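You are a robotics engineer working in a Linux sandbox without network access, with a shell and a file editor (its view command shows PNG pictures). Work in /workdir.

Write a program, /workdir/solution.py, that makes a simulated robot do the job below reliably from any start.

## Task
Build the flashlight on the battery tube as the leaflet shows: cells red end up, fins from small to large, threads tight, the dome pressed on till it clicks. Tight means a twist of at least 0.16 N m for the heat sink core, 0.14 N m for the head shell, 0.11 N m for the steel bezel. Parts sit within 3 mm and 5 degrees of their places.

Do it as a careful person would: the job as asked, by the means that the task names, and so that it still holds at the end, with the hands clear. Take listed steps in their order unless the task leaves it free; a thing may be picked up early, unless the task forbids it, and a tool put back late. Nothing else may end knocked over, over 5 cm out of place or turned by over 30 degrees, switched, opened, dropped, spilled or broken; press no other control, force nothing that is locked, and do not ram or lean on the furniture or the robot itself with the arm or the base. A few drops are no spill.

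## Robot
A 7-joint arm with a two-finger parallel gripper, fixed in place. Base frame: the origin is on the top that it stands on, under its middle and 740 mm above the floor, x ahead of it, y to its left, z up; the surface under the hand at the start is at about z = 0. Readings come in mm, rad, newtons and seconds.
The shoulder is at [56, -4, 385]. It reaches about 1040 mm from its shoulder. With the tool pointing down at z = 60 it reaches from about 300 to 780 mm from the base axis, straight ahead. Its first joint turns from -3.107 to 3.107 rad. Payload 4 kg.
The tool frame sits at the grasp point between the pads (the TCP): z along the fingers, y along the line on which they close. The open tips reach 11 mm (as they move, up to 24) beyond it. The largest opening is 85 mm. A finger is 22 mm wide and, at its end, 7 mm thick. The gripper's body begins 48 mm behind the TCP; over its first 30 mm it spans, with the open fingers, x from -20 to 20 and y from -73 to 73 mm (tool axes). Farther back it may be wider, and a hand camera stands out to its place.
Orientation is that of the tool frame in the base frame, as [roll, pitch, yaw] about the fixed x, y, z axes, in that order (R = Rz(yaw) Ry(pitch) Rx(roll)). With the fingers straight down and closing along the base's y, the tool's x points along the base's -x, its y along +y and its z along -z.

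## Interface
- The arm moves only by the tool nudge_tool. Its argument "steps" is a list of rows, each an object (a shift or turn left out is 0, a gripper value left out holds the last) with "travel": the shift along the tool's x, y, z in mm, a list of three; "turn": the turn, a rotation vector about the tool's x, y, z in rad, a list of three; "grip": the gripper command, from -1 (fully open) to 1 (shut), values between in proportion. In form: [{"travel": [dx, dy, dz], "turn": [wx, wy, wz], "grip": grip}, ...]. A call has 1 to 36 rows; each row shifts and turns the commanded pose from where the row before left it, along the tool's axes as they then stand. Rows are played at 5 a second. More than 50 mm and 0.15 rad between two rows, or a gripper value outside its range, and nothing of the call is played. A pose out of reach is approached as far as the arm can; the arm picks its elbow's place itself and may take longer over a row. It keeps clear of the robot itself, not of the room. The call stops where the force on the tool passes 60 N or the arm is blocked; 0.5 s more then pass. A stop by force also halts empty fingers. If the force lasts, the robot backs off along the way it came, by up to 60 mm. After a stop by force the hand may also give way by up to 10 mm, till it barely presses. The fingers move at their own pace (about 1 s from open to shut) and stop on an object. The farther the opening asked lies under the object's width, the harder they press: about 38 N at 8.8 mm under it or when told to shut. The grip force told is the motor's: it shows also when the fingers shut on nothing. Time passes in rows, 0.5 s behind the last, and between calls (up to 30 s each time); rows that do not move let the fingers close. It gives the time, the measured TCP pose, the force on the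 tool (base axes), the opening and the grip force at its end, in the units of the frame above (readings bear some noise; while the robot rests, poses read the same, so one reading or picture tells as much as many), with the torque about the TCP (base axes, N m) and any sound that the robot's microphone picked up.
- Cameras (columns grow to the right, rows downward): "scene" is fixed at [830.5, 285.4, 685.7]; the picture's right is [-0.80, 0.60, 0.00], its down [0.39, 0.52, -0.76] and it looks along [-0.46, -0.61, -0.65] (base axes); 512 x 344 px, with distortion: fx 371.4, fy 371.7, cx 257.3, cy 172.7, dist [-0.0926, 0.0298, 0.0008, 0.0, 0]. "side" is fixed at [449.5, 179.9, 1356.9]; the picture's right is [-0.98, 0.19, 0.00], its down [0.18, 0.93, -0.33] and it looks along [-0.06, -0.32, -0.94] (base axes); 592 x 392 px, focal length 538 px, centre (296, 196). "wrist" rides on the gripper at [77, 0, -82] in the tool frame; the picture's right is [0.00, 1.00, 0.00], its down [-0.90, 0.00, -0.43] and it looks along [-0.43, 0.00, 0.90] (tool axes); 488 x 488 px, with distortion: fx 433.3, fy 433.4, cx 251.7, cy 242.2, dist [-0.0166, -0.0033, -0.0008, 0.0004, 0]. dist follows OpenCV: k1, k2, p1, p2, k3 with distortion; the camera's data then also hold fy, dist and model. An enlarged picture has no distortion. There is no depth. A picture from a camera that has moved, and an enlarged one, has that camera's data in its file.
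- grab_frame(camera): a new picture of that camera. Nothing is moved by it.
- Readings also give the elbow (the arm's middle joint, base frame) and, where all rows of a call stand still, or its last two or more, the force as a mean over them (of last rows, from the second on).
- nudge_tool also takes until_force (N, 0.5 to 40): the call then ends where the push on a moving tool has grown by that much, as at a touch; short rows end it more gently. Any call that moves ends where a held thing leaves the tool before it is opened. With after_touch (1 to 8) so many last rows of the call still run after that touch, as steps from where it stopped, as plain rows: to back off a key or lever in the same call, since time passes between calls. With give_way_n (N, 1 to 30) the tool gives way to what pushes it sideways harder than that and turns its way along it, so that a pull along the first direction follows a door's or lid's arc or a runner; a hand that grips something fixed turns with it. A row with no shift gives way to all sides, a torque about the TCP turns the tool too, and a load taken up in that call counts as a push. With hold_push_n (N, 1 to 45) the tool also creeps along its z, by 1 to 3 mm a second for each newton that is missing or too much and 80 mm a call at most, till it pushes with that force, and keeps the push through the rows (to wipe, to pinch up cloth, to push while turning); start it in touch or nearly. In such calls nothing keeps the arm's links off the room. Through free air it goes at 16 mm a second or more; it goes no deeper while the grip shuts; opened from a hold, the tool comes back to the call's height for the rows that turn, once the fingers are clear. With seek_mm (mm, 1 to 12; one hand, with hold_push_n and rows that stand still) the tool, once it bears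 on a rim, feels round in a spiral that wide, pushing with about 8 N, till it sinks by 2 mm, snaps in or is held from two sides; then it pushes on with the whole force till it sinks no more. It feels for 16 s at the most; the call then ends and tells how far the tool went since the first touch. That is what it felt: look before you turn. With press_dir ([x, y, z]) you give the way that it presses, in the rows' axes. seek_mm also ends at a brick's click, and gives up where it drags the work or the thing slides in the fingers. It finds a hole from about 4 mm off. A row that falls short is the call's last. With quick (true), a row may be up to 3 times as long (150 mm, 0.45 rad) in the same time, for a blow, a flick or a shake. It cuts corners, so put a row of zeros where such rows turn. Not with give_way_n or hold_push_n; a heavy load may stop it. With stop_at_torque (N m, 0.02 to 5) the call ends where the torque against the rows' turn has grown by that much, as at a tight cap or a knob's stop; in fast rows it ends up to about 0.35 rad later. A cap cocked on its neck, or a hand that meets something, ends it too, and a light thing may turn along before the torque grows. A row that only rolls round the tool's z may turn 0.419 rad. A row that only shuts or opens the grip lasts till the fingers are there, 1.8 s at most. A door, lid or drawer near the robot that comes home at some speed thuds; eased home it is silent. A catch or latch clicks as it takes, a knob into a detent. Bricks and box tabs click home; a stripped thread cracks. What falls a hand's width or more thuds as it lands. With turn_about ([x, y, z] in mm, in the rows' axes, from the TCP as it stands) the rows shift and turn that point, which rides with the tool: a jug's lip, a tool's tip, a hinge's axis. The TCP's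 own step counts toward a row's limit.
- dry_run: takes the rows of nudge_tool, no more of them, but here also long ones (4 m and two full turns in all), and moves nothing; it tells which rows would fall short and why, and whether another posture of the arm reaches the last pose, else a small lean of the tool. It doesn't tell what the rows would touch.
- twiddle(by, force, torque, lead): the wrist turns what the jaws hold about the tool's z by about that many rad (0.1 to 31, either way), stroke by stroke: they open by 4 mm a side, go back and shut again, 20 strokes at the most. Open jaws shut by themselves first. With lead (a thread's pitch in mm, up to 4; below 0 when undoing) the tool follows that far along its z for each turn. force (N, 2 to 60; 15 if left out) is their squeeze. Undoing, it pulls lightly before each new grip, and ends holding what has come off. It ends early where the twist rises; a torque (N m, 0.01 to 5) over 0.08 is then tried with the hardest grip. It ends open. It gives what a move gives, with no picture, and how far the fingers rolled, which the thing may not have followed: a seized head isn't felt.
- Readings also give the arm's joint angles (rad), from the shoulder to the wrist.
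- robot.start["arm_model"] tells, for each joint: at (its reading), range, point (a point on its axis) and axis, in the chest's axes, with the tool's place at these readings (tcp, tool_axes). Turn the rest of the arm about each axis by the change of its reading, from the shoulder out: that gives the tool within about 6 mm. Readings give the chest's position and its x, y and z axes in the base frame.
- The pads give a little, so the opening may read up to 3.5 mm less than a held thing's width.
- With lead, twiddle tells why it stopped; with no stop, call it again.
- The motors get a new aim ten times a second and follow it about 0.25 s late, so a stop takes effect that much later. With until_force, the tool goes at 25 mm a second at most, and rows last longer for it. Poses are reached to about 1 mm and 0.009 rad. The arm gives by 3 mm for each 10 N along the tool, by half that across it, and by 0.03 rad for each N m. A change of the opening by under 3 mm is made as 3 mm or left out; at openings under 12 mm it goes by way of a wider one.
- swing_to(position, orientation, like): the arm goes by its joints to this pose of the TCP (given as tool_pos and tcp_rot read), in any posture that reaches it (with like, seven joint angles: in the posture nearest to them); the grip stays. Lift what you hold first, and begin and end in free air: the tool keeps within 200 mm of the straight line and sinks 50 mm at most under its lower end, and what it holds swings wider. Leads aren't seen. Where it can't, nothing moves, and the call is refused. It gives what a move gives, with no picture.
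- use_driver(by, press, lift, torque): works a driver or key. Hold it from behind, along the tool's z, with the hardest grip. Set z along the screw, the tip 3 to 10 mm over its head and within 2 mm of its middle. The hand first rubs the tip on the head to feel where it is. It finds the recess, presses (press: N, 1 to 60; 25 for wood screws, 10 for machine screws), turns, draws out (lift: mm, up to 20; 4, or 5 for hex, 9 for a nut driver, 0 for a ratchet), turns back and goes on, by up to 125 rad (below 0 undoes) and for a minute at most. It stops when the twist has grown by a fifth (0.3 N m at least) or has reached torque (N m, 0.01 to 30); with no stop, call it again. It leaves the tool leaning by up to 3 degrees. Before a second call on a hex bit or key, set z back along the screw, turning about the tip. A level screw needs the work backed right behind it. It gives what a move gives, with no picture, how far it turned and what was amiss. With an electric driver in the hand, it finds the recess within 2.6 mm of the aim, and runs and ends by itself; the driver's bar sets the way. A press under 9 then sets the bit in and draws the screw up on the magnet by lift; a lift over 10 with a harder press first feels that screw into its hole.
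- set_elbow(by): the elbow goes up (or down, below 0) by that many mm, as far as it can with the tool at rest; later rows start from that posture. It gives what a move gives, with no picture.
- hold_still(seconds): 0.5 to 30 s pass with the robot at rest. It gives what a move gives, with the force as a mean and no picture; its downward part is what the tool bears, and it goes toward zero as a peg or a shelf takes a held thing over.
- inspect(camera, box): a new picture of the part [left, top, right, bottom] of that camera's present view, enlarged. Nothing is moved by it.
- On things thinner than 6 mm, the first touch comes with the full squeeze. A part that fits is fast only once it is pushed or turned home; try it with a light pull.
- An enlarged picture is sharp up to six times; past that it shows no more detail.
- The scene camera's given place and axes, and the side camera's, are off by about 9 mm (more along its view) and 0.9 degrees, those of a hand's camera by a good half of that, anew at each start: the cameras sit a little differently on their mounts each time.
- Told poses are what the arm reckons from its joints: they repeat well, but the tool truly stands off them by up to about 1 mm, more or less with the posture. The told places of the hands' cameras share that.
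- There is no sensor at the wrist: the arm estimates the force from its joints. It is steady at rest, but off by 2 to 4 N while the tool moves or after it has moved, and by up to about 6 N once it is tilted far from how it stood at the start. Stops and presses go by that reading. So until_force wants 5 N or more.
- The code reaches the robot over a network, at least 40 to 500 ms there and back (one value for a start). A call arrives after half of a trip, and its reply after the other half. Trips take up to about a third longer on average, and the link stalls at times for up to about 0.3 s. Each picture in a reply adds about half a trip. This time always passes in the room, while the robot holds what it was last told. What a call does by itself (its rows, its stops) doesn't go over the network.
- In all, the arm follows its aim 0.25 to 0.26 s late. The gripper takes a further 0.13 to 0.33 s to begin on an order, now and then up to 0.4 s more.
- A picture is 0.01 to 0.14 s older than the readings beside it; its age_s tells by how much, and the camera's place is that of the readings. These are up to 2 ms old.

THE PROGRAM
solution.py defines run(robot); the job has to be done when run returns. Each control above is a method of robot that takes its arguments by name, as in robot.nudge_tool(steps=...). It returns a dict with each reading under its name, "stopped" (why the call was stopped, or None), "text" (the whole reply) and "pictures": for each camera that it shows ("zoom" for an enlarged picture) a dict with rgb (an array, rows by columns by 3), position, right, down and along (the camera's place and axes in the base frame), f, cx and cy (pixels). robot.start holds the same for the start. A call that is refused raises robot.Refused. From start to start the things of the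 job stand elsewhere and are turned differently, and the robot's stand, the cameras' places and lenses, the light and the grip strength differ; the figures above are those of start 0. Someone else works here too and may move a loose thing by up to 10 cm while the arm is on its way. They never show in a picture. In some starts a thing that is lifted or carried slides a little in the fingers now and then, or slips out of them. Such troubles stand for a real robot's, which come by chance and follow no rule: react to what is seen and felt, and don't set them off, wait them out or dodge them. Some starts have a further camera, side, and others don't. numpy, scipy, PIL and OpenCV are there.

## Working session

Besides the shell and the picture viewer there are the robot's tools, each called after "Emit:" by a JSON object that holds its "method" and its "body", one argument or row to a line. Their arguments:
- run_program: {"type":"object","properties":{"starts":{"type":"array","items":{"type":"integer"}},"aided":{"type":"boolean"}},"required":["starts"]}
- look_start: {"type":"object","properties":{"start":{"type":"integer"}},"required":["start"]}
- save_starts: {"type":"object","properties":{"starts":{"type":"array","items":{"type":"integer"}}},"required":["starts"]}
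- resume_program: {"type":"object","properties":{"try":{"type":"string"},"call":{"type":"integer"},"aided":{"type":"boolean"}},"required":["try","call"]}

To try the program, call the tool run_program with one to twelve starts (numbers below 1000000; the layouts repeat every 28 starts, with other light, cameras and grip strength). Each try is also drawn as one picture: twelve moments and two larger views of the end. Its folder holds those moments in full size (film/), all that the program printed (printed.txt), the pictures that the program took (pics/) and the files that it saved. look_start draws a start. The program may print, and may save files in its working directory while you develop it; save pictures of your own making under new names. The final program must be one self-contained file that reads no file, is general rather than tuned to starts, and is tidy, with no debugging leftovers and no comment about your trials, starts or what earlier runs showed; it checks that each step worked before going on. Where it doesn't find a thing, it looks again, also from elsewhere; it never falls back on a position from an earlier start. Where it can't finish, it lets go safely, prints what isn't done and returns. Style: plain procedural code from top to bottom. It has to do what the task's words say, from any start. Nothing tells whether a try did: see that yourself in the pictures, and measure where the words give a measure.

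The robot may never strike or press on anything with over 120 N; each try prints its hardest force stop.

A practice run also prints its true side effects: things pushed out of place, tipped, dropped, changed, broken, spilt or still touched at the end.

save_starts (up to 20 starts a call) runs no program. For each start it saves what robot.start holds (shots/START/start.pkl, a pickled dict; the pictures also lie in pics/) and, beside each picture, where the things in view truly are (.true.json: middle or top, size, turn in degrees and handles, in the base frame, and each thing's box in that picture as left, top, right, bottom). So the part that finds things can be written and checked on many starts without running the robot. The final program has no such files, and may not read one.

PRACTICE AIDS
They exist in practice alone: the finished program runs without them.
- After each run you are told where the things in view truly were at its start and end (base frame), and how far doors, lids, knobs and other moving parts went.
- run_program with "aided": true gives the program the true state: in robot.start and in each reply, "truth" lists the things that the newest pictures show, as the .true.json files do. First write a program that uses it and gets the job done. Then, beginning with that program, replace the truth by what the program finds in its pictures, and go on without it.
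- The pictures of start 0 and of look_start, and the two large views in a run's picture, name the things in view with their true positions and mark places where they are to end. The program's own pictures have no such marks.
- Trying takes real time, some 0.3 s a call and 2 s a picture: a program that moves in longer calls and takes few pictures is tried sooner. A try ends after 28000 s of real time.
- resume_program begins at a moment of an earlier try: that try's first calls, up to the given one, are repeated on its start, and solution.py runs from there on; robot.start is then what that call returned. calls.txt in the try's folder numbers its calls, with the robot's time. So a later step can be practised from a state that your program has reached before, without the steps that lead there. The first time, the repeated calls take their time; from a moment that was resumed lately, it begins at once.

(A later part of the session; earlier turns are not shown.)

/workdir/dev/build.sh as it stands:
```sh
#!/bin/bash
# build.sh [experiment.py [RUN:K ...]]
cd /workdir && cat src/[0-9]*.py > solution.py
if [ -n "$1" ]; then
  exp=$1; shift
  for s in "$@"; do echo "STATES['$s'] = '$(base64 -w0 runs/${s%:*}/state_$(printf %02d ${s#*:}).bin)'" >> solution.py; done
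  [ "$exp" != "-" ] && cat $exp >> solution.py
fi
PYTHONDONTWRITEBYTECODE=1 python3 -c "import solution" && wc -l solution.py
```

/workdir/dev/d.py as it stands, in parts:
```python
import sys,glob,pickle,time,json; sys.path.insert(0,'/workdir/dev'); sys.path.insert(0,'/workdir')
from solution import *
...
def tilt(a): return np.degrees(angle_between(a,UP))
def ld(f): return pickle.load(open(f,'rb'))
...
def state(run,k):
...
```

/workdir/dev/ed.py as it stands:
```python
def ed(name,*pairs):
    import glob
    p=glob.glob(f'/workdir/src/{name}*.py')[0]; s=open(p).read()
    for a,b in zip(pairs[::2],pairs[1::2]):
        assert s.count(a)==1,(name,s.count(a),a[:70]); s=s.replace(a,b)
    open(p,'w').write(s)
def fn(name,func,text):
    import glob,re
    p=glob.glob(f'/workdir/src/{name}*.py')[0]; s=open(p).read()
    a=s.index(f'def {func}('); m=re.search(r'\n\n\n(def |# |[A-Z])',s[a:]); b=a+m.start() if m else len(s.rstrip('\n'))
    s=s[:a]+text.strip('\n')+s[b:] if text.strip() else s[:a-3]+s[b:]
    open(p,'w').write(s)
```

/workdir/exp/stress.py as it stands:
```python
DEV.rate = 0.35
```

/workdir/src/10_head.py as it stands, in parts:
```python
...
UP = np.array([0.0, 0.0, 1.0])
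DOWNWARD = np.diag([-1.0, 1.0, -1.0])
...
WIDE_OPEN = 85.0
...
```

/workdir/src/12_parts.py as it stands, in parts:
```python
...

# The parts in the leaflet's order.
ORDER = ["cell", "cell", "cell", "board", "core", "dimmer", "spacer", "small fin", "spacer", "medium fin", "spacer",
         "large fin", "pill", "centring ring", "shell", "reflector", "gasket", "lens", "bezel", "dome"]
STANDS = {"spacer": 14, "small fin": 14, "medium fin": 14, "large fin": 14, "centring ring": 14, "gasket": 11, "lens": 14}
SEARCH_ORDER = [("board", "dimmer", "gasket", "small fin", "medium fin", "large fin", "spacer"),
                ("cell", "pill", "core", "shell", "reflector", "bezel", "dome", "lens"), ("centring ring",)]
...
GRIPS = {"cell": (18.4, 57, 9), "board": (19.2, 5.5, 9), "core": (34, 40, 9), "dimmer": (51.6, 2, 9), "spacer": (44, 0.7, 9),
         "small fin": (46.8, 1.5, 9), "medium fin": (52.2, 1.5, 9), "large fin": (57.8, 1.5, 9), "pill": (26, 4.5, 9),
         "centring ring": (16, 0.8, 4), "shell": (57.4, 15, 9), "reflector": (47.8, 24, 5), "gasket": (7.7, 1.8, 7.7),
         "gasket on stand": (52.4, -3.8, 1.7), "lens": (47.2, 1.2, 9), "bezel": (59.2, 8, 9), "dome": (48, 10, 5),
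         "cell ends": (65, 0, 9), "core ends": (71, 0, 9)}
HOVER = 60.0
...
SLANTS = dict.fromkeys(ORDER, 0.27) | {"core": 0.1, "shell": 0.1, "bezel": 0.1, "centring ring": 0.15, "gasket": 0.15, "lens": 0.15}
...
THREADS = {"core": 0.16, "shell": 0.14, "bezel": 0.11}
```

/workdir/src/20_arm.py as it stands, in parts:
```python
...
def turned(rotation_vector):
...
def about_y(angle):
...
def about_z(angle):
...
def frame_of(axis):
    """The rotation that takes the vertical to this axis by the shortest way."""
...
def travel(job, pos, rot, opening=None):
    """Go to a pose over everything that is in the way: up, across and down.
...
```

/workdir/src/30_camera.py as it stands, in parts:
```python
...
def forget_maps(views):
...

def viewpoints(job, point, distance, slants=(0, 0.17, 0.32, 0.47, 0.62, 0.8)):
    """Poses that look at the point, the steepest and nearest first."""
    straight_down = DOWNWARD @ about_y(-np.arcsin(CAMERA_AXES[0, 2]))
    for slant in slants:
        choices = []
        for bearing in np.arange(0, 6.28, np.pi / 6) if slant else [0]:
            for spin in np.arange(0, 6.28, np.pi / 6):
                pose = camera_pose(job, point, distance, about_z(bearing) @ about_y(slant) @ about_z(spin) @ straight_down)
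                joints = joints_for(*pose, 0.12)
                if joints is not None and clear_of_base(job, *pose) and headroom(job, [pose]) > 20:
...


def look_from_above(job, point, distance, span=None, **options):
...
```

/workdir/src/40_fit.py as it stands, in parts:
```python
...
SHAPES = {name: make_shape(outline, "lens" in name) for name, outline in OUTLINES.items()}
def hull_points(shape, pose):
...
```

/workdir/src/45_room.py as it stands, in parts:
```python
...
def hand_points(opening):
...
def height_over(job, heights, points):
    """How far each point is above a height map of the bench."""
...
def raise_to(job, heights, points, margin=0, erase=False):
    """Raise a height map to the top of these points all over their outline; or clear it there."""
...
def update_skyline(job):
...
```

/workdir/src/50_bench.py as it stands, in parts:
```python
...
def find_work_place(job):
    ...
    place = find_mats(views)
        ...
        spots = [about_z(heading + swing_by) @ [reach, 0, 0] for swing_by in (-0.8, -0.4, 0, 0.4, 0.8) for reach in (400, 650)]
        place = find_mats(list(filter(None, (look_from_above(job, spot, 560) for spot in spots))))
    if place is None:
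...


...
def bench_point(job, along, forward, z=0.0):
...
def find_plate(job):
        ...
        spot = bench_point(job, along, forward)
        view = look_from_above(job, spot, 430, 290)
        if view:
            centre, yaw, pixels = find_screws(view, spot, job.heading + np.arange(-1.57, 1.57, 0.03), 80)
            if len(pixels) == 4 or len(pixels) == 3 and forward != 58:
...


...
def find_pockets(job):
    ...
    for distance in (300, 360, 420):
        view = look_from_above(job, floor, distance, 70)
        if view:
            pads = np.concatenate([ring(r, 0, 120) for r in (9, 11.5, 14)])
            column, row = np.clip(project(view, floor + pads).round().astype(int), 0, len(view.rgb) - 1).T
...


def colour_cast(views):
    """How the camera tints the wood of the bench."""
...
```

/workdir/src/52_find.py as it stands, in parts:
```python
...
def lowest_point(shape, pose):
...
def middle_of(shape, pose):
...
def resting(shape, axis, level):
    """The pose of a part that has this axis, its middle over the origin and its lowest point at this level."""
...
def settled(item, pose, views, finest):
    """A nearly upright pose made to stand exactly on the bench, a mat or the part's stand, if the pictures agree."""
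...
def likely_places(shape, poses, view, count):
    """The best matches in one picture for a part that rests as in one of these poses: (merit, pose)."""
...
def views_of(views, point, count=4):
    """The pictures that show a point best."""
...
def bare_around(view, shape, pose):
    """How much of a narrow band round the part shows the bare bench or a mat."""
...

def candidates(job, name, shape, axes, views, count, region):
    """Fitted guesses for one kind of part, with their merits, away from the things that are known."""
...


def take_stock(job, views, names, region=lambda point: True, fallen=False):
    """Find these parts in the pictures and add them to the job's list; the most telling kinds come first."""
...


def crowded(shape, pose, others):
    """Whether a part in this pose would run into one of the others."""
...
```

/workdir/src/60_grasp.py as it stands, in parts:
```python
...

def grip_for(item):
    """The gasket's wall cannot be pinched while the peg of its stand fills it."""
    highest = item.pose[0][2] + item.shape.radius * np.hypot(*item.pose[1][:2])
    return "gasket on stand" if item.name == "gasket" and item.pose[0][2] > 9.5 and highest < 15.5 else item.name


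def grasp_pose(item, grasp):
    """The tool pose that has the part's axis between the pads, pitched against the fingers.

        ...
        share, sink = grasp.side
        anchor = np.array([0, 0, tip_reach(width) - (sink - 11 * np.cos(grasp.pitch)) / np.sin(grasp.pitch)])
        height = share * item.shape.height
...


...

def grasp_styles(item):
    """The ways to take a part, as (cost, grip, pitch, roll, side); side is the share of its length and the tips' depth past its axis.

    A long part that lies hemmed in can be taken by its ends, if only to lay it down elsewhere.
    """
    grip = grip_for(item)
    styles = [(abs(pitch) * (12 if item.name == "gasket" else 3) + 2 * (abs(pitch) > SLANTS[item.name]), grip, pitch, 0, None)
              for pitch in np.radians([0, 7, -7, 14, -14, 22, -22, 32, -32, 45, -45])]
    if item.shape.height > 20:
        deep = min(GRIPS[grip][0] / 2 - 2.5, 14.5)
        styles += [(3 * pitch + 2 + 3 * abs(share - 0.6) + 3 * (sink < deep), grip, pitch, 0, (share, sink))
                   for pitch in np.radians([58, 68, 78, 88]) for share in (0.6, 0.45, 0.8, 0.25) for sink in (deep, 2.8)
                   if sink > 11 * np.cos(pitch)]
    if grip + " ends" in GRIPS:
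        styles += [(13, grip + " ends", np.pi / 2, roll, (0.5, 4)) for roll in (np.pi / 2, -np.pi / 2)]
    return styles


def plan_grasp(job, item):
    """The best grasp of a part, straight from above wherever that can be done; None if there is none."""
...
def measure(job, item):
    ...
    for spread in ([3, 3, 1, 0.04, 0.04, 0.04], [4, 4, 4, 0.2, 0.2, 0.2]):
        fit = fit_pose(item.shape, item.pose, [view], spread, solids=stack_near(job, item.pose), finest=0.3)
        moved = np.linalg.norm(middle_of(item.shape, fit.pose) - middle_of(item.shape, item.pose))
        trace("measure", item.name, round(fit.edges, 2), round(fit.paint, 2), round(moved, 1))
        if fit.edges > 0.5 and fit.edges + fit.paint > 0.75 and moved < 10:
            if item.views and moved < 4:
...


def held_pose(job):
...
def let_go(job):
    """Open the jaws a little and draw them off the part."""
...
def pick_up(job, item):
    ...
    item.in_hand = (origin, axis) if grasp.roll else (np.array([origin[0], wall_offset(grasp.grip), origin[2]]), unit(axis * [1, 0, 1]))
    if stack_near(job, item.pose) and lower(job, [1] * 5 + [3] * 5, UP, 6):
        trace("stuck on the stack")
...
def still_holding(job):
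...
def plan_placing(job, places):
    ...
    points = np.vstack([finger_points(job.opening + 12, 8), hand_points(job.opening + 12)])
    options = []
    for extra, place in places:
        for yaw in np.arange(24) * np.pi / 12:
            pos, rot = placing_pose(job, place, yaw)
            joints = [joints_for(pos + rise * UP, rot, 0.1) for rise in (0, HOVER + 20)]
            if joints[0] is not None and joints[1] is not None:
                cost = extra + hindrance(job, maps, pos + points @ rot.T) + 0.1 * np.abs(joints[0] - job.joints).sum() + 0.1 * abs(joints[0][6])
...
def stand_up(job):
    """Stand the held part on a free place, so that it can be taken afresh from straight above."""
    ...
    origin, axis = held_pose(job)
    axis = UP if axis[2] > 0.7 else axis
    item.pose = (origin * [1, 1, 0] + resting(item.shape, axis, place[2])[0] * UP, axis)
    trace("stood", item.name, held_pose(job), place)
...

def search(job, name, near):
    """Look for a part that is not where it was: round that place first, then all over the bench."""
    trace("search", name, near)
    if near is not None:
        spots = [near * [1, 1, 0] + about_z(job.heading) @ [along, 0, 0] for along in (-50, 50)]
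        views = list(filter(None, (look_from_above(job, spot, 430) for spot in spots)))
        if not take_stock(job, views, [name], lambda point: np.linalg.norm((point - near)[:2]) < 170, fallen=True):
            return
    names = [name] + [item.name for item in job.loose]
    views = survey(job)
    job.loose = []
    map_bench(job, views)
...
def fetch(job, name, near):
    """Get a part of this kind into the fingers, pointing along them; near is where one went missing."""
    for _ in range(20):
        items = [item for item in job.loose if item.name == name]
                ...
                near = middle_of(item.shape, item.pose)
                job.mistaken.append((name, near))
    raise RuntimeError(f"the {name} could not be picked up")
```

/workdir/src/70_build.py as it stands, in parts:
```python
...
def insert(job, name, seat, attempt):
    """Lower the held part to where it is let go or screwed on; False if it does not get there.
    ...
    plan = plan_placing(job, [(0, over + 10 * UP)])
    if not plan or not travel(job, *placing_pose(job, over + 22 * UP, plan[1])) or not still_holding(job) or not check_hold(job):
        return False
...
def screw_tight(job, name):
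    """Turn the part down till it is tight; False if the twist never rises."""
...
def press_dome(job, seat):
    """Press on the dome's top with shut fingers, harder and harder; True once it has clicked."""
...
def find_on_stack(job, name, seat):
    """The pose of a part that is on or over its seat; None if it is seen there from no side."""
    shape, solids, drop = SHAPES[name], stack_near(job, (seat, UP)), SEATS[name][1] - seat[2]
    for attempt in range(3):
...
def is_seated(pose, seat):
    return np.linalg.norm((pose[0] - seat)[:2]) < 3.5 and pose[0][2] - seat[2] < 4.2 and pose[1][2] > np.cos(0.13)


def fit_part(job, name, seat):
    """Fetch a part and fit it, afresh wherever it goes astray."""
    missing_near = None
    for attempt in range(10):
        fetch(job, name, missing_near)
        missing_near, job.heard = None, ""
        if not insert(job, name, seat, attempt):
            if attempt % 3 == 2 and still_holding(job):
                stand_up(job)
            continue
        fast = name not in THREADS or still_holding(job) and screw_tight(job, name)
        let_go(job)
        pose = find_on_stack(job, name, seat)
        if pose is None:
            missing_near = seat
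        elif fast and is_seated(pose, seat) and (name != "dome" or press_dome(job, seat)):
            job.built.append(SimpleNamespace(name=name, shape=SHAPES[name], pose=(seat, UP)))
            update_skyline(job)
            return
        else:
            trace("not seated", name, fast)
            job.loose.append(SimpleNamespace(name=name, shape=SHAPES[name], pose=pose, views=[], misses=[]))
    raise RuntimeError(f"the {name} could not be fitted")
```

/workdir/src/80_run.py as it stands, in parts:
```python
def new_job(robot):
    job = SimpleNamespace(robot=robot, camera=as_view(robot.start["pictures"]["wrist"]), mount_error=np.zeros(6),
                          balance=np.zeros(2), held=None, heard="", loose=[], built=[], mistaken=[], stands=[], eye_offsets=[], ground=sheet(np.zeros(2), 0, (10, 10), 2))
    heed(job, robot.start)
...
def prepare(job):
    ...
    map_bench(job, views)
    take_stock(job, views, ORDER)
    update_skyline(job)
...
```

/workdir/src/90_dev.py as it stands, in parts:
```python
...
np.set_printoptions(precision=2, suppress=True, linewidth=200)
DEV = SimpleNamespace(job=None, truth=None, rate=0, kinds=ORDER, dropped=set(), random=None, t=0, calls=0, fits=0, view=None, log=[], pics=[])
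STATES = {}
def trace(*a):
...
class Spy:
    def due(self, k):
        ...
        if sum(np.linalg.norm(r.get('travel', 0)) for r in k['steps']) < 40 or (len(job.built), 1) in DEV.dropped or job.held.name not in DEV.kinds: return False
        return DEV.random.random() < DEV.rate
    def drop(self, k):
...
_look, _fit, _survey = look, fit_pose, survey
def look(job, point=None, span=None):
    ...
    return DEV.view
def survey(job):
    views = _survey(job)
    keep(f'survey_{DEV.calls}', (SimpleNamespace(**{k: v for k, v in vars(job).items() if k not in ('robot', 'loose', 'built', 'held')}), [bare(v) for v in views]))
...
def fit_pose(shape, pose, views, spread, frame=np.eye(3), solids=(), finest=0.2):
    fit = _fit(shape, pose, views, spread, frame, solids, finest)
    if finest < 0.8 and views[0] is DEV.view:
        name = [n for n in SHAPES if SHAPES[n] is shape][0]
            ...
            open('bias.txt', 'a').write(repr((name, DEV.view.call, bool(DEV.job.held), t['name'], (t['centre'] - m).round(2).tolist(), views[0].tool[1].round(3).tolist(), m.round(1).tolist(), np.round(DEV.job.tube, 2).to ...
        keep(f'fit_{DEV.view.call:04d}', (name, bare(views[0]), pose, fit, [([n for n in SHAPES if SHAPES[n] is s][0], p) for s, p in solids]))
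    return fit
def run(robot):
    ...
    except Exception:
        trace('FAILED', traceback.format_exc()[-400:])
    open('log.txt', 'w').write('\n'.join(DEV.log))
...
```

```bash
cd /workdir && cat > dev/e1.py <<'E'
import sys; sys.path.insert(0,'/workdir/dev')
from ed import *
ed('12','''         "cell ends": (65, 0, 9), "core ends": (71, 0, 9)}''','''         "cell ends": (65, 0, 9), "core ends": (71, 0, 9), "board rim": (41.2, 0, 9)}''',
'''# The parts in the leaflet's order.''','''# Dark parts show little of their paint in the hand's shadow; plain rings are the same either way up.
LEAST_PAINT = {"shell": 0.05, "core": 0.15, "spacer": 0.15}
REVERSIBLE = ("dimmer", "spacer", "small fin", "medium fin", "large fin", "centring ring", "gasket")

# The parts in the leaflet's order.''')
fn('30','look_from_above','''
def fly_over(job, point, distance):
    """Bring the camera that far from the point, as straight above it as can be."""
    return any(travel(job, *pose, WIDE_OPEN) for pose in viewpoints(job, point, distance))
''')
ed('30','def viewpoints(job, point, distance, slants=(0, 0.17, 0.32, 0.47, 0.62, 0.8)):','def viewpoints(job, point, distance):','for slant in slants:','for slant in (0, 0.17, 0.32, 0.47, 0.62, 0.8):')
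ed('50','list(filter(None, (look_from_above(job, spot, 560) for spot in spots)))','[look(job) for spot in spots if fly_over(job, spot, 560)]',
'''        view = look_from_above(job, spot, 430, 290)
        if view:
''','''        if fly_over(job, spot, 430):
            view = look(job, spot, 290)
''','''        view = look_from_above(job, floor, distance, 70)
        if view:
''','''        if fly_over(job, floor, distance):
            view = look(job, floor, 70)
''')
fn('50','survey','''
def survey_spots(job):
    """The middles of overlapping pictures of the whole work place."""
    steps = range(-360, 361, 180)
    return [bench_point(job, along, 170) for along in steps] + [bench_point(job, -along, -70) for along in steps]


def survey(job, spots, distance):
    return [look(job) for spot in spots if fly_over(job, spot, distance)]
''')
ed('80','''    views = survey(job)
''','''    views = survey(job, survey_spots(job), 470)
    job.balance[:] = colour_cast(views)
''','take_stock(job, views, ORDER)','take_stock(job, views)',' mistaken=[],','')
fn('52','candidates','''
def resting_axes(shape, lowest=-1.0):
    """The axes in which a part can rest, in one group for each face of its hull."""
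    hull = cv2.convexHull(np.float32(np.vstack([shape.corners, shape.corners * [-1, 1]])), clockwise=False)[:, 0]
    slopes = [0.0]
    for side in sorted(np.roll(hull, -1, 0) - hull, key=lambda side: -np.linalg.norm(side)):
        slope = abs(np.arctan2(side[1], side[0]))
        if np.linalg.norm(side) > 3.5 and np.cos(slope) >= lowest and min(abs(slope - other) for other in slopes) > 0.4:
            slopes.append(slope)
    return [[about_z(heading) @ about_y(slope) @ UP for heading in np.arange(16) * np.pi / 8] if np.sin(slope) > 0.3
            else [UP * np.sign(np.cos(slope))] for slope in slopes]


def fallen_axes(name):
    return resting_axes(SHAPES[name], -0.2 if name in REVERSIBLE else -1)


def candidates(job, name, shape, poses, views, count, allowed):
    """Fitted guesses for a kind of part that rests as in one of these poses, with their merits."""
    guesses = [guess for view in views for guess in likely_places(shape, poses, view, 2 * count)]
    tried, found = [], []
    for _, pose in sorted(guesses, key=lambda guess: -guess[0]):
        middle = middle_of(shape, pose)
        if any(np.linalg.norm(middle - other) < 12 and axis @ pose[1] > 0.7 for other, axis in tried) or not allowed(shape, pose):
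            continue
        showing = views_of(views, middle)
        if not showing:
            continue
        tried.append((middle, pose[1]))
        rise, lean = (5, 0.15) if len(showing) > 1 else (1.5, 0.03)
        fit = fit_pose(shape, pose, showing, [3, 3, rise, lean, lean, 0.15], finest=0.9)
        in_holder = name == "cell" and pose[1][2] > 0.7
        bare = 0.6 if in_holder else np.mean([bare_around(view, shape, fit.pose) for view in showing])
        astray = min(abs(lowest_point(shape, fit.pose) - level) for level in (2, STANDS.get(name, 2)))
        merit = fit.edges * min(0.15 + fit.paint, 0.8) * min(0.2 + bare, 0.9) * np.interp(astray, [7, 25], [1, 0.4])
        found.append(new_item(name, shape, fit.pose, showing, merit))
        if len(tried) >= count:
            break
    return found


def new_item(name, shape, pose, views=(), merit=1.0):
    return SimpleNamespace(name=name, shape=shape, pose=pose, views=list(views), merit=merit, misses=[])
''')
fn('52','take_stock','''
def take_stock(job, views):
    """Find the parts in the pictures and list them; the most telling kinds come first."""
    def allowed(shape, pose):
        return height_over(job, job.bulk, middle_of(shape, pose)) >= 0 and not crowded(shape, pose, job.loose + job.built)

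    wanted = list(ORDER)
    for group in SEARCH_ORDER:
        found = []
        for name in group:
            shape = SHAPES["lens on stand" if name == "lens" else name]
            for axes in resting_axes(shape, -0.5)[:2 if name in ("cell", "core") else 1]:
                poses = [resting(shape, axis, STANDS.get(name, 3)) for axis in axes]
                found += candidates(job, name, shape, poses, views, ORDER.count(name) + 4 + len(axes) // 4, allowed)
        for item in sorted(found, key=lambda item: -item.merit):
            if item.name in wanted and item.merit > 0.11 and not crowded(item.shape, item.pose, job.loose):
                wanted.remove(item.name)
                item.pose = settled(item, item.pose, item.views, 0.9)
                job.loose.append(item)
                raise_to(job, job.clutter, hull_points(item.shape, item.pose), 8, erase=True)
    forget_maps(views)
''')
s=open('/workdir/src/52_find.py').read().rstrip('\n')+'''


def strays(job, name, views):
    """Guesses, best first, for a part that may lie anyhow; the known things and the emptied stands are left out."""
    def allowed(shape, pose):
        middle = middle_of(shape, pose)
        taken = [middle_of(item.shape, item.pose) for item in job.loose + job.built[:1]]
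        if shape is SHAPES["lens"]:
            taken += [points.mean(0) for points in job.stands]
        return height_over(job, job.floor, middle) > -25 and all(np.linalg.norm((middle - other)[:2]) > 12 for other in taken)

    kinds = [(SHAPES[name], axes, 5) for axes in fallen_axes(name)]
    if name in STANDS:
        kinds.append((SHAPES["lens on stand" if name == "lens" else name], [UP], STANDS[name]))
    found = [item for shape, axes, level in kinds
             for item in candidates(job, name, shape, [resting(shape, axis, level) for axis in axes], views, 6 + len(axes) // 4, allowed)]
    forget_maps(views)
    return sorted(found, key=lambda item: -item.merit)


def recognised(name, fit):
    return fit.edges > 0.48 and fit.paint > LEAST_PAINT.get(name, 0.3)


def stack_near(job, place, reach):
    """The built parts as solids, if they stand within reach of a place."""
    return [(item.shape, item.pose) for item in job.built] if np.linalg.norm((place - job.tube)[:2]) < reach else []


def examine(job, item):
    """Find out from two sides how a part lies; False if it is not there."""
    shape, middle = item.shape, middle_of(item.shape, item.pose)
    views = [look(job, middle, 2 * np.hypot(shape.radius, shape.height / 2) + 45)
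             for along in (-55, 55) if fly_over(job, middle + about_z(job.heading) @ [along, 0, 0], 250)]
    floor, solids = -height_over(job, job.floor, middle * [1, 1, 0]), stack_near(job, middle, 100)

    def merit(fit):
        return fit.edges + fit.paint / 2 - 0.012 * min(abs(lowest_point(shape, fit.pose) - floor), 8) * (shape is SHAPES[item.name])

    axes = [item.pose[1], -item.pose[1]] + [axis for axes in fallen_axes(item.name) for axis in axes]
    fits = [fit_pose(shape, (middle - axis * shape.height / 2, axis), views, [5, 5, 5, 0.25, 0.25, 0.25], finest=1.0) for axis in axes]
    fit = max((fit_pose(shape, fit.pose, views, [2, 2, 2, 0.1, 0.1, 0.1], solids=solids, finest=0.3)
               for fit in sorted(fits, key=merit)[-6:]), key=merit)
    origin, axis = fit.pose
    if item.name in REVERSIBLE and axis[2] < 0:
        origin, axis = origin + axis * shape.height, -axis
    trace("examine", item.name, round(item.merit, 2), middle.round(), "->", middle_of(shape, fit.pose).round(), axis, round(fit.edges, 2), round(fit.paint, 2))
    item.pose, item.views = settled(item, (origin, axis), views, 0.3) if axis[2] > 0.98 else (origin, axis), views
    forget_maps(views)
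    return recognised(item.name, fit)


def search(job, name, near):
    """Find a part that is not where it was: round that place, then all over the bench, then at its rims and under the robot's base."""
    trace("search", name, near)
    rims = [bench_point(job, *spot) for spot in ((-520, -180), (-520, 60), (0, 330), (270, 330), (560, 170), (560, -70))]
    rounds = [(survey_spots(job), 470, 0.08), ([np.array([x, y, 0]) for x, y in ((110, 60), (110, -40), (100, -120), (0, -130))], 280, 0.1),
              (rims, 450, 0.1), ([spot + about_z(job.heading) @ [90, 60, 0] for spot in survey_spots(job)], 400, 0.05)]
    if near is not None:
        rounds.insert(0, ([near * [1, 1, 0] + about_z(job.heading) @ [along, 0, 0] for along in (-50, 50)], 430, 0.17))
    refuted = []
    for spots, distance, bar in rounds:
        items = [item for item in strays(job, name, survey(job, spots, distance)) if item.merit > bar]
        if len(refuted) == 0 and near is not None and stack_near(job, near, 100):
            top = max(item.pose[0][2] + item.shape.height for item in job.built)
            items.insert(len([item for item in items if item.merit > 0.25]), new_item(name, SHAPES[name], (job.tube + top * UP, UP)))
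        allowance = len(refuted) + 4
        for item in items:
            middle = middle_of(item.shape, item.pose)
            if len(refuted) < allowance and all(np.linalg.norm(middle - other) > 15 for other in refuted):
                if examine(job, item):
                    job.loose.append(item)
                    update_skyline(job)
                    return
                refuted.append(middle)
    raise RuntimeError(f"the {name} was not found")
'''
open('/workdir/src/52_find.py','w').write(s)
fn('60','search',''); fn('60','stack_near','')
fn('60','grip_for','''
def grip_for(item):
    """The gasket's wall cannot be pinched while the peg of its stand fills it, nor the board's coil from below."""
    highest = item.pose[0][2] + item.shape.radius * np.hypot(*item.pose[1][:2])
    if item.name == "gasket" and item.pose[0][2] > 9.5 and highest < 15.5:
        return "gasket on stand"
    return "board rim" if item.name == "board" and item.pose[1][2] < 0 else item.name
''')
fn('60','grasp_styles','''
def grasp_styles(item):
    """The ways to take a part, as (cost, grip, pitch, roll, side); side is the share of its length and the tips' depth past its axis.

    The last ways serve only to turn a part over or to get it out of a tight place.
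    """
    grip, tall = grip_for(item), item.shape.height > 20
    styles = [(abs(pitch) * (12 if item.name == "gasket" else 3) + 2 * (abs(pitch) > SLANTS[item.name]), grip, pitch, 0, None)
              for pitch in np.radians([0, 7, -7, 14, -14, 22, -22, 32, -32, 45, -45])]
    shares = (0.6, 0.45, 0.8) + (0.25,) * (item.name == "cell") if tall else (0.4, 0.1, -0.2)
    deep = min(GRIPS[grip][0] / 2 - 2.5, 14.5)
    for pitch in np.radians([58, 68, 78, 88, 115, -65, -90, -118, -125, -135] if item.pose[1][2] < 0.9 or tall else []):
        cost = 3 * pitch + 2 if 0 < pitch < 1.6 else 13 + 8 * max(-pitch - 2.05, 0)
        styles += [(cost + 3 * abs(share - shares[0]) + 3 * (sink < deep), grip, pitch, 0, (share, sink))
                   for share in shares for sink in (deep, 11 * abs(np.cos(pitch)) + 2) if 11 * abs(np.cos(pitch)) < sink <= deep]
    if grip + " ends" in GRIPS:
        styles += [(13, grip + " ends", np.pi / 2, roll, (0.5, 4)) for roll in (np.pi / 2, -np.pi / 2)]
    return styles
''')
fn('60','placing_pose','''
def placing_lean(job):
    """The hand's rotation that brings the held part as near upright as the bench leaves room for; one held by its ends stays level."""
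    axis = job.held.in_hand[1]
    hull, hand = hull_points(job.held.shape, job.held.in_hand), hand_points(job.opening)
    righting = Rotation.from_matrix(frame_of(-axis).T).as_rotvec()
    for share in np.linspace(1, 0, 61) if abs(axis[1]) < 0.7 else []:
        rot = DOWNWARD @ turned(righting * share)
        if (hand @ rot[2]).min() > (hull @ rot[2]).min() + 3:
            return rot
    return DOWNWARD


def placing_pose(job, place, yaw):
    """The tool pose that sets the held part down on this place."""
    origin, axis = job.held.in_hand
    rot = about_z(yaw) @ placing_lean(job)
    return resting(job.held.shape, rot @ axis, 0)[0] + place - rot @ origin, rot
''')
ed('60','(sink - 11 * np.cos(grasp.pitch)) / np.sin(grasp.pitch)','(sink - 11 * abs(np.cos(grasp.pitch))) / abs(np.sin(grasp.pitch))',
'solids=stack_near(job, item.pose), finest=0.3','solids=stack_near(job, item.pose[0], 75), finest=0.3',
'if fit.edges > 0.5 and fit.edges + fit.paint > 0.75 and moved < 10:','if recognised(item.name, fit) and moved < 10:',
'if stack_near(job, item.pose) and lower','if stack_near(job, item.pose[0], 30) and lower',
'''    options = []
    for extra, place in places:
        for yaw in np.arange(24) * np.pi / 12:
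            pos, rot = placing_pose(job, place, yaw)
''','''    options = []
    for yaw in np.arange(24) * np.pi / 12:
        offset, rot = placing_pose(job, np.zeros(3), yaw)
        for extra, place in places:
            pos = place + offset
''',
'''    axis = UP if axis[2] > 0.7 else axis
''','''    axis = UP if axis[2] > 0.9 else axis
''',
'''            search(job, name, near)
            update_skyline(job)
''','''            search(job, name, near)
''','''                job.mistaken.append((name, near))
''','','for _ in range(20):','for _ in range(30):')
ed('70','stack_near(job, (seat, UP))','stack_near(job, seat, 30)','< 3.5 and pose[0][2]','< 6 and pose[0][2]')
fn('70','fit_part','''
def fit_part(job, name, seat):
    """Fetch a part and fit it, afresh wherever it goes astray; one that slips out may still fall into its seat."""
    missing_near = None
    for attempt in range(10):
        fetch(job, name, missing_near)
        job.heard = ""
        placed = insert(job, name, seat, attempt)
        missing_near = None if still_holding(job) and not placed else job.pos
        if missing_near is None:
            if attempt % 3 == 2:
                stand_up(job)
            continue
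        fast = name not in THREADS or still_holding(job) and screw_tight(job, name)
        let_go(job)
        pose = find_on_stack(job, name, seat) if stack_near(job, missing_near, 100) else None
        if pose and fast and is_seated(pose, seat) and (name != "dome" or press_dome(job, seat)):
            job.built.append(new_item(name, SHAPES[name], (seat, UP)))
            update_skyline(job)
            return
        if pose:
            trace("not seated", name, fast)
            job.loose.append(new_item(name, SHAPES[name], pose))
            missing_near = None
    raise RuntimeError(f"the {name} could not be fitted")
''')
ed('90','''def survey(job):
    views = _survey(job)''','''def survey(job, spots, distance):
    views = _survey(job, spots, distance)''',
"    if finest < 0.8 and views[0] is DEV.view:","    if finest < 0.8 and views and (views[0] is DEV.view or views[-1] is DEV.view) and fit.edges >= DEV.best.get(DEV.view.call, 0) * (views[0] is not DEV.view):\n        DEV.best[DEV.view.call] = fit.edges",
"DEV = SimpleNamespace(job=None,","DEV = SimpleNamespace(best={}, job=None,",
"(name, bare(views[0]), pose","(name, bare(DEV.view), pose",
"        trace('FAILED', traceback.format_exc()[-400:])","        trace('FAILED', traceback.format_exc()[-400:] if 'RuntimeError' not in traceback.format_exc() else traceback.format_exc().splitlines()[-1])")
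E
dev/py dev/e1.py && dev/build.sh exp/stress.py && cat > dev/v.py <<'E'
from d import *
for n in dict.fromkeys(ORDER): print(n,[(len(a),round(tilt(a[0]))) for a in fallen_axes(n)], [(len(a),round(tilt(a[0]))) for a in resting_axes(SHAPES[n],-0.5)[:2]] if n in('cell','core') else '')
for run,call,name in (('038_start0',None,'core'),('038_start18',None,'cell'),('038_start22',None,'lens'),('038_start21',None,'cell')):
    fs=sorted(glob.glob(f'/workdir/runs/{run}/survey_*.pkl'),key=lambda f:int(f.split('_')[-1][:-4]))
    if len(fs)<2: continue
    k=int(sorted(glob.glob(f'/workdir/runs/{run}/state_*'))[-1][-6:-4]); job=state(run,k); _,V=ld(fs[1])
    job.loose=[i for i in job.loose if i.name!=name]
    t=time.time(); c=strays(job,name,V); print(run,name,round(time.time()-t),[(round(i.merit,2),middle_of(i.shape,i.pose).round().tolist(),round(tilt(i.pose[1]))) for i in c[:5]])
E
dev/py dev/v.py | sed 's/np.float64//g; s/\.0\b//g'
```

```text
1777 solution.py
cell [(1, 0), (16, 90), (1, 180)] [(1, 0), (16, 90)]
board [(1, 0), (16, 136), (1, 180)] 
core [(1, 0), (16, 100), (1, 180)] [(1, 0), (16, 100)]
dimmer [(1, 0), (16, 89)] 
spacer [(1, 0), (16, 90)] 
small fin [(1, 0), (16, 90)] 
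medium fin [(1, 0), (16, 90)] 
large fin [(1, 0), (16, 90)] 
pill [(1, 0), (1, 180), (16, 90)] 
centring ring [(1, 0)] 
shell [(1, 0), (1, 180), (16, 77), (16, 106)] 
reflector [(1, 0), (1, 180), (16, 59), (16, 90)] 
gasket [(1, 0), (16, 90)] 
lens [(1, 0), (1, 180), (16, 87)] 
bezel [(1, 0), (1, 180), (16, 90)] 
dome [(1, 0), (16, 90), (1, 180), (16, 63), (16, 135)] 
038_start18 cell 7 [((0.12), [121, -91, 11], 94), ((0.1), [845, -344, 37], 3), ((0.1), [309, -261, 49], 5), ((0.09), [309, -285, 49], 4), ((0.09), [841, -298, 37], 3)]
038_start21 cell 6 [((0.32), [458, -305, 16], 101), ((0.24), [458, -305, 16], 78), ((0.1), [943, -298, 36], 3), ((0.09), [406, -261, 49], 4), ((0.09), [409, -290, 50], 13)]
```

```bash
cd /workdir && cat > dev/e1.py <<'E'
import sys; sys.path.insert(0,'/workdir/dev')
from ed import *
ed('52','''for item in job.loose + job.built[:1]]
''','''for item in job.loose]
''','''        return height_over(job, job.floor, middle) > -25 and all(np.linalg.norm((middle - other)[:2]) > 12 for other in taken)
''','''        return (height_over(job, job.floor, middle) > -25 and not stack_near(job, middle, 28)
                and all(np.linalg.norm((middle - other)[:2]) > 12 for other in taken))
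''')
ed('90',"        return DEV.random.random() < DEV.rate","        return held_pose(job)[0][2] > 25 and DEV.random.random() < DEV.rate")
E
dev/py dev/e1.py && echo 'DEV.rate = 0.45' > exp/stress.py && dev/build.sh exp/stress.py
```

```text
1778 solution.py
```

Emit:
{"method": "run_program", "body": {
  "starts": [25,26,27,18,22,24],
  "aided": true
}}

```text
start 25: the program ran to its end; ended at 1722 s after 972 calls; force stops 0; side effects: none; picture: runs/039_start25/film.png
truly, at the start (base frame, mm): yellow cell middle [461.0, -263.0, 33.0], turned -175.0 degrees; yellow cell middle [411.0, -239.0, 33.0], turned 70.0 degrees; yellow cell middle [291.0, -33.0, 33.0], turned 122.0 degrees; driver board middle [786.0, -199.0, 7.0], turned 12.0 degrees; dimmer ring middle [531.0, -233.0, 11.0], turned -180.0 degrees; spacer ring middle [699.0, -151.0, 17.0], turned -180.0 degrees; small copper fin middle [615.0, -233.0, 18.0], turned -180.0 degrees; spacer ring middle [699.0, -233.0, 17.0], turned -180.0 degrees; medium copper fin middle [615.0, -315.0, 18.0], turned -180.0 degrees; spacer ring middle [699.0, -315.0, 17.0], turned -180.0 degrees; large copper fin middle [615.0, -151.0, 18.0], turned -180.0 degrees; led pill middle [351.0, -237.0, 7.0], turned -11.0 degrees; centring ring middle [269.0, -233.0, 17.0], turned -180.0 degrees; reflector middle [-2.0, -189.0, 16.0], turned -25.0 degrees; glow gasket middle [185.0, -233.0, 15.0], turned -180.0 degrees; domed lens middle [185.0, -151.0, 19.0], turned -180.0 degrees
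truly, at the end (base frame, mm): dimmer ring middle [400.0, -173.0, 95.0], turned 154.0 degrees; small copper fin middle [400.0, -173.0, 109.0], turned 169.0 degrees; medium copper fin middle [400.0, -173.0, 122.0], turned -152.0 degrees; large copper fin middle [400.0, -173.0, 135.0], turned 163.0 degrees; reflector middle [400.0, -172.0, 170.0], turned 50.0 degrees; glow gasket middle [256.0, -335.0, 32.0], turned 85.0 degrees; domed lens middle [185.0, -151.0, 19.0], turned -180.0 degrees; heat sink core middle [400.0, -173.0, 112.0], turned 170.0 degrees; head shell middle [400.0, -173.0, 159.0], turned -48.0 degrees; steel bezel middle [316.0, -157.0, 20.0], turned 22.0 degrees; diffuser dome middle [106.0, -231.0, 22.0], turned -105.0 degrees; parts board middle [615.0, -233.0, 8.0], turned -180.0 degrees; flashlight leaflet middle [399.0, -468.0, 133.0], turned -180.0 degrees; three-cell stand middle [400.0, -300.0, 11.0], turned -178.0 degrees; battery tube middle [400.0, -173.0, 47.0], turned -179.0 degrees; teal cell middle [896.0, -246.0, 38.0], turned 170.0 degrees
[943 1722s] FAILED RuntimeError: the gasket was not found

start 26: the program ran to its end; ended at 1069 s after 667 calls; force stops 0; side effects: none; picture: runs/039_start26/film.png
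truly, at the start (base frame, mm): yellow cell middle [455.0, -404.0, 33.0], turned -100.0 degrees; yellow cell middle [372.0, -402.0, 33.0], turned 55.0 degrees; yellow cell middle [352.0, -348.0, 38.0], turned -100.0 degrees; driver board middle [704.0, -112.0, 7.0], turned 100.0 degrees; dimmer ring middle [809.0, -362.0, 5.0], turned -44.0 degrees; spacer ring middle [699.0, -201.0, 17.0], turned -180.0 degrees; small copper fin middle [615.0, -283.0, 18.0], turned -180.0 degrees; spacer ring middle [699.0, -283.0, 17.0], turned -180.0 degrees; medium copper fin middle [615.0, -365.0, 18.0], turned -180.0 degrees; spacer ring middle [699.0, -365.0, 17.0], turned -180.0 degrees; large copper fin middle [615.0, -201.0, 18.0], turned -180.0 degrees; led pill middle [-21.0, -352.0, 7.0], turned 79.0 degrees; reflector middle [49.0, -411.0, 16.0], turned -141.0 degrees; glow gasket middle [179.0, -270.0, 15.0], turned 178.0 degrees; domed lens middle [182.0, -188.0, 19.0], turned 178.0 degrees; heat sink core middle [522.0, -304.0, 29.0], turned -121.0 degrees
truly, at the end (base frame, mm): yellow cell middle [406.0, -234.0, 49.0], turned -92.0 degrees; yellow cell middle [389.0, -223.0, 49.0], turned 74.0 degrees; yellow cell middle [406.0, -213.0, 49.0], turned -80.0 degrees; driver board middle [450.0, -78.0, 7.0], turned 13.0 degrees; dimmer ring middle [809.0, -362.0, 5.0], turned -44.0 degrees; spacer ring middle [701.0, -201.0, 17.0], turned 180.0 degrees; small copper fin middle [615.0, -283.0, 18.0], turned 180.0 degrees; spacer ring middle [699.0, -283.0, 17.0], turned 180.0 degrees; medium copper fin middle [615.0, -365.0, 18.0], turned 180.0 degrees; spacer ring middle [699.0, -365.0, 17.0], turned 180.0 degrees; large copper fin middle [617.0, -202.0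, 18.0], turned -180.0 degrees; led pill middle [-21.0, -352.0, 7.0], turned 79.0 degrees; reflector middle [49.0, -411.0, 16.0], turned -141.0 degrees; glow gasket middle [179.0, -270.0, 15.0], turned 178.0 degrees; domed lens middle [182.0, -188.0, 19.0], turned 178.0 degrees; heat sink core middle [518.0, -301.0, 29.0], turned -171.0 degrees
[654 1069s] FAILED RuntimeError: the board could not be picked up

start 27: the program ran to its end; ended at 1083 s after 662 calls; force stops 0; side effects: th driver is still touched; picture: runs/039_start27/film.png
truly, at the start (base frame, mm): yellow cell middle [447.0, -451.0, 38.0], turned 175.0 degrees; yellow cell middle [399.0, -447.0, 38.0], turned -145.0 degrees; yellow cell middle [351.0, -443.0, 38.0], turned -105.0 degrees; driver board middle [816.0, -293.0, 7.0], turned -21.0 degrees; dimmer ring middle [687.0, -84.0, 5.0], turned -9.0 degrees; spacer ring middle [699.0, -251.0, 17.0], turned -180.0 degrees; small copper fin middle [615.0, -333.0, 18.0], turned -180.0 degrees; spacer ring middle [699.0, -333.0, 17.0], turned -180.0 degrees; medium copper fin middle [615.0, -415.0, 18.0], turned -180.0 degrees; spacer ring middle [699.0, -415.0, 17.0], turned -180.0 degrees; large copper fin middle [615.0, -251.0, 18.0], turned -180.0 degrees; led pill middle [423.0, -133.0, 7.0], turned -155.0 degrees; centring ring middle [269.0, -333.0, 17.0], turned -180.0 degrees; reflector middle [93.0, -492.0, 16.0], turned -65.0 degrees; glow gasket middle [185.0, -333.0, 15.0], turned -180.0 degrees; domed lens middle [185.0, -251.0, 19.0], turned -180.0 degrees
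truly, at the end (base frame, mm): yellow cell middle [406.0, -283.0, 49.0], turned -34.0 degrees; yellow cell middle [389.0, -273.0, 49.0], turned -84.0 degrees; driver board middle [508.0, -96.0, 23.0], turned -6.0 degrees; dimmer ring middle [687.0, -84.0, 5.0], turned -9.0 degrees; spacer ring middle [699.0, -251.0, 17.0], turned -180.0 degrees; small copper fin middle [615.0, -333.0, 18.0], turned -180.0 degrees; spacer ring middle [699.0, -333.0, 17.0], turned -180.0 degrees; medium copper fin middle [615.0, -415.0, 18.0], turned -180.0 degrees; spacer ring middle [699.0, -415.0, 17.0], turned -180.0 degrees; large copper fin middle [615.0, -251.0, 18.0], turned -180.0 degrees; led pill middle [423.0, -133.0, 7.0], turned -155.0 degrees; reflector middle [93.0, -492.0, 16.0], turned -65.0 degrees; glow gasket middle [185.0, -333.0, 15.0], turned -180.0 degrees; domed lens middle [416.0, -346.0, 5.0], turned 22.0 degrees; heat sink core middle [721.0, -528.0, 23.0], turned -127.0 degrees; head shell middle [301.0, -167.0, 19.0], turned -23.0 degrees
[649 1083s] FAILED RuntimeError: the board could not be picked up

start 18: the program ran to its end; ended at 1033 s after 504 calls; force stops 0; side effects: th core is still touched; picture: runs/039_start18/film.png
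truly, at the start (base frame, mm): yellow cell middle [337.0, -455.0, 38.0], turned 163.0 degrees; yellow cell middle [219.0, -234.0, 33.0], turned 8.0 degrees; yellow cell middle [224.0, -322.0, 33.0], turned -142.0 degrees; driver board middle [438.0, -301.0, 13.0], turned 38.0 degrees; dimmer ring middle [644.0, -185.0, 5.0], turned -102.0 degrees; spacer ring middle [594.0, -274.0, 17.0], turned -179.0 degrees; small copper fin middle [512.0, -358.0, 18.0], turned -179.0 degrees; spacer ring middle [596.0, -356.0, 17.0], turned -179.0 degrees; medium copper fin middle [513.0, -440.0, 18.0], turned -179.0 degrees; spacer ring middle [597.0, -438.0, 17.0], turned -179.0 degrees; large copper fin middle [510.0, -276.0, 18.0], turned -179.0 degrees; led pill middle [178.0, -245.0, 11.0], turned 65.0 degrees; centring ring middle [111.0, -312.0, 17.0], turned 167.0 degrees; reflector middle [12.0, -485.0, 16.0], turned -13.0 degrees; glow gasket middle [29.0, -293.0, 15.0], turned 167.0 degrees; domed lens middle [48.0, -213.0, 19.0], turned 167.0 degrees
truly, at the end (base frame, mm): driver board middle [300.0, -273.0, 88.0], turned 33.0 degrees; dimmer ring middle [644.0, -185.0, 5.0], turned -102.0 degrees; spacer ring middle [594.0, -274.0, 17.0], turned -179.0 degrees; small copper fin middle [512.0, -358.0, 18.0], turned -179.0 degrees; spacer ring middle [596.0, -356.0, 17.0], turned -179.0 degrees; medium copper fin middle [513.0, -440.0, 18.0], turned -179.0 degrees; spacer ring middle [597.0, -438.0, 17.0], turned -179.0 degrees; large copper fin middle [510.0, -276.0, 18.0], turned -179.0 degrees; led pill middle [178.0, -245.0, 11.0], turned 65.0 degrees; centring ring middle [111.0, -312.0, 17.0], turned 167.0 degrees; reflector middle [12.0, -485.0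, 16.0], turned -13.0 degrees; glow gasket middle [29.0, -293.0, 15.0], turned 167.0 degrees; domed lens middle [48.0, -213.0, 19.0], turned 167.0 degrees; heat sink core middle [728.0, -391.0, 73.0], turned -7.0 degrees; head shell middle [93.0, -392.0, 25.0], turned 167.0 degrees; steel bezel middle [-34.0, -195.0, 21.0], turned 167.0 degrees
[489 1033s] FAILED RuntimeError: the core could not be picked up

start 22: the program ran to its end; ended at 1695 s after 981 calls; force stops 0; side effects: th pill on the floor; picture: runs/039_start22/film.png
truly, at the start (base frame, mm): yellow cell middle [398.0, -348.0, 38.0], turned 180.0 degrees; yellow cell middle [308.0, -298.0, 33.0], turned 74.0 degrees; yellow cell middle [38.0, -460.0, 33.0], turned 140.0 degrees; driver board middle [419.0, -211.0, 14.0], turned -167.0 degrees; dimmer ring middle [632.0, -43.0, 5.0], turned -159.0 degrees; spacer ring middle [649.0, -201.0, 17.0], turned 180.0 degrees; small copper fin middle [565.0, -283.0, 18.0], turned 180.0 degrees; spacer ring middle [649.0, -283.0, 17.0], turned 180.0 degrees; medium copper fin middle [565.0, -365.0, 18.0], turned 180.0 degrees; spacer ring middle [649.0, -365.0, 17.0], turned 180.0 degrees; large copper fin middle [565.0, -201.0, 18.0], turned 180.0 degrees; led pill middle [312.0, -121.0, 7.0], turned 173.0 degrees; reflector middle [-78.0, -263.0, 16.0], turned -103.0 degrees; glow gasket middle [135.0, -283.0, 15.0], turned 180.0 degrees; domed lens middle [135.0, -201.0, 19.0], turned 180.0 degrees; heat sink core middle [469.0, -303.0, 29.0], turned -172.0 degrees
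truly, at the end (base frame, mm): dimmer ring middle [350.0, -222.0, 95.0], turned 179.0 degrees; small copper fin middle [350.0, -223.0, 109.0], turned 178.0 degrees; medium copper fin middle [351.0, -223.0, 122.0], turned 141.0 degrees; large copper fin middle [351.0, -223.0, 135.0], turned 171.0 degrees; reflector middle [-78.0, -263.0, 16.0], turned -103.0 degrees; glow gasket middle [135.0, -283.0, 15.0], turned 180.0 degrees; domed lens middle [135.0, -201.0, 19.0], turned 180.0 degrees; heat sink core middle [350.0, -223.0, 112.0], turned -47.0 degrees; head shell middle [219.0, -365.0, 25.0], turned 180.0 degrees; steel bezel middle [329.0, -19.0, 15.0], turned 166.0 degrees; diffuser dome middle [112.0, -373.0, 22.0], turned 61.0 degrees; thumb nut middle [833.0, -154.0, 13.0], turned 166.0 degrees; thumb nut middle [878.0, -181.0, 13.0], turned -161.0 degrees; dust cap middle [812.0, -170.0, 12.0], turned -179.0 degrees; teal cell middle [846.0, -250.0, 38.0], turned 120.0 degrees; teal cell middle [892.0, -250.0, 38.0], turned 20.0 degrees
[956 1695s] FAILED RuntimeError: the pill could not be picked up

start 24: the program ran to its end; ended at 860 s after 545 calls; force stops 0; side effects: none; picture: runs/039_start24/film.png
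truly, at the start (base frame, mm): yellow cell middle [408.0, -336.0, 33.0], turned 118.0 degrees; yellow cell middle [327.0, -346.0, 33.0], turned -129.0 degrees; yellow cell middle [284.0, -316.0, 33.0], turned -167.0 degrees; driver board middle [642.0, -154.0, 7.0], turned -173.0 degrees; dimmer ring middle [744.0, -406.0, 5.0], turned -71.0 degrees; spacer ring middle [653.0, -248.0, 17.0], turned 180.0 degrees; small copper fin middle [569.0, -329.0, 18.0], turned 180.0 degrees; spacer ring middle [653.0, -330.0, 17.0], turned 180.0 degrees; medium copper fin middle [568.0, -411.0, 18.0], turned 180.0 degrees; spacer ring middle [652.0, -412.0, 17.0], turned 180.0 degrees; large copper fin middle [569.0, -247.0, 18.0], turned 180.0 degrees; led pill middle [428.0, -166.0, 7.0], turned 29.0 degrees; centring ring middle [173.0, -260.0, 17.0], turned -162.0 degrees; reflector middle [298.0, -139.0, 16.0], turned -7.0 degrees; glow gasket middle [94.0, -287.0, 15.0], turned -162.0 degrees; domed lens middle [68.0, -209.0, 19.0], turned -162.0 degrees
truly, at the end (base frame, mm): yellow cell middle [356.0, -282.0, 49.0], turned 111.0 degrees; yellow cell middle [339.0, -273.0, 49.0], turned -34.0 degrees; yellow cell middle [356.0, -263.0, 49.0], turned -156.0 degrees; driver board middle [469.0, -277.0, 13.0], turned 158.0 degrees; dimmer ring middle [744.0, -406.0, 5.0], turned -71.0 degrees; spacer ring middle [660.0, -254.0, 17.0], turned 179.0 degrees; small copper fin middle [574.0, -334.0, 18.0], turned 179.0 degrees; spacer ring middle [658.0, -336.0, 17.0], turned 179.0 degrees; medium copper fin middle [572.0, -416.0, 18.0], turned 179.0 degrees; spacer ring middle [656.0, -418.0, 17.0], turned 179.0 degrees; large copper fin middle [576.0, -252.0,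 18.0], turned 179.0 degrees; led pill middle [428.0, -166.0, 7.0], turned 29.0 degrees; centring ring middle [173.0, -260.0, 17.0], turned -162.0 degrees; reflector middle [298.0, -139.0, 16.0], turned -7.0 degrees; glow gasket middle [94.0, -287.0, 15.0], turned -162.0 degrees; domed lens middle [68.0, -209.0, 19.0], turned -162.0 degrees
[536 860s] FAILED RuntimeError: the board could not be picked up
```

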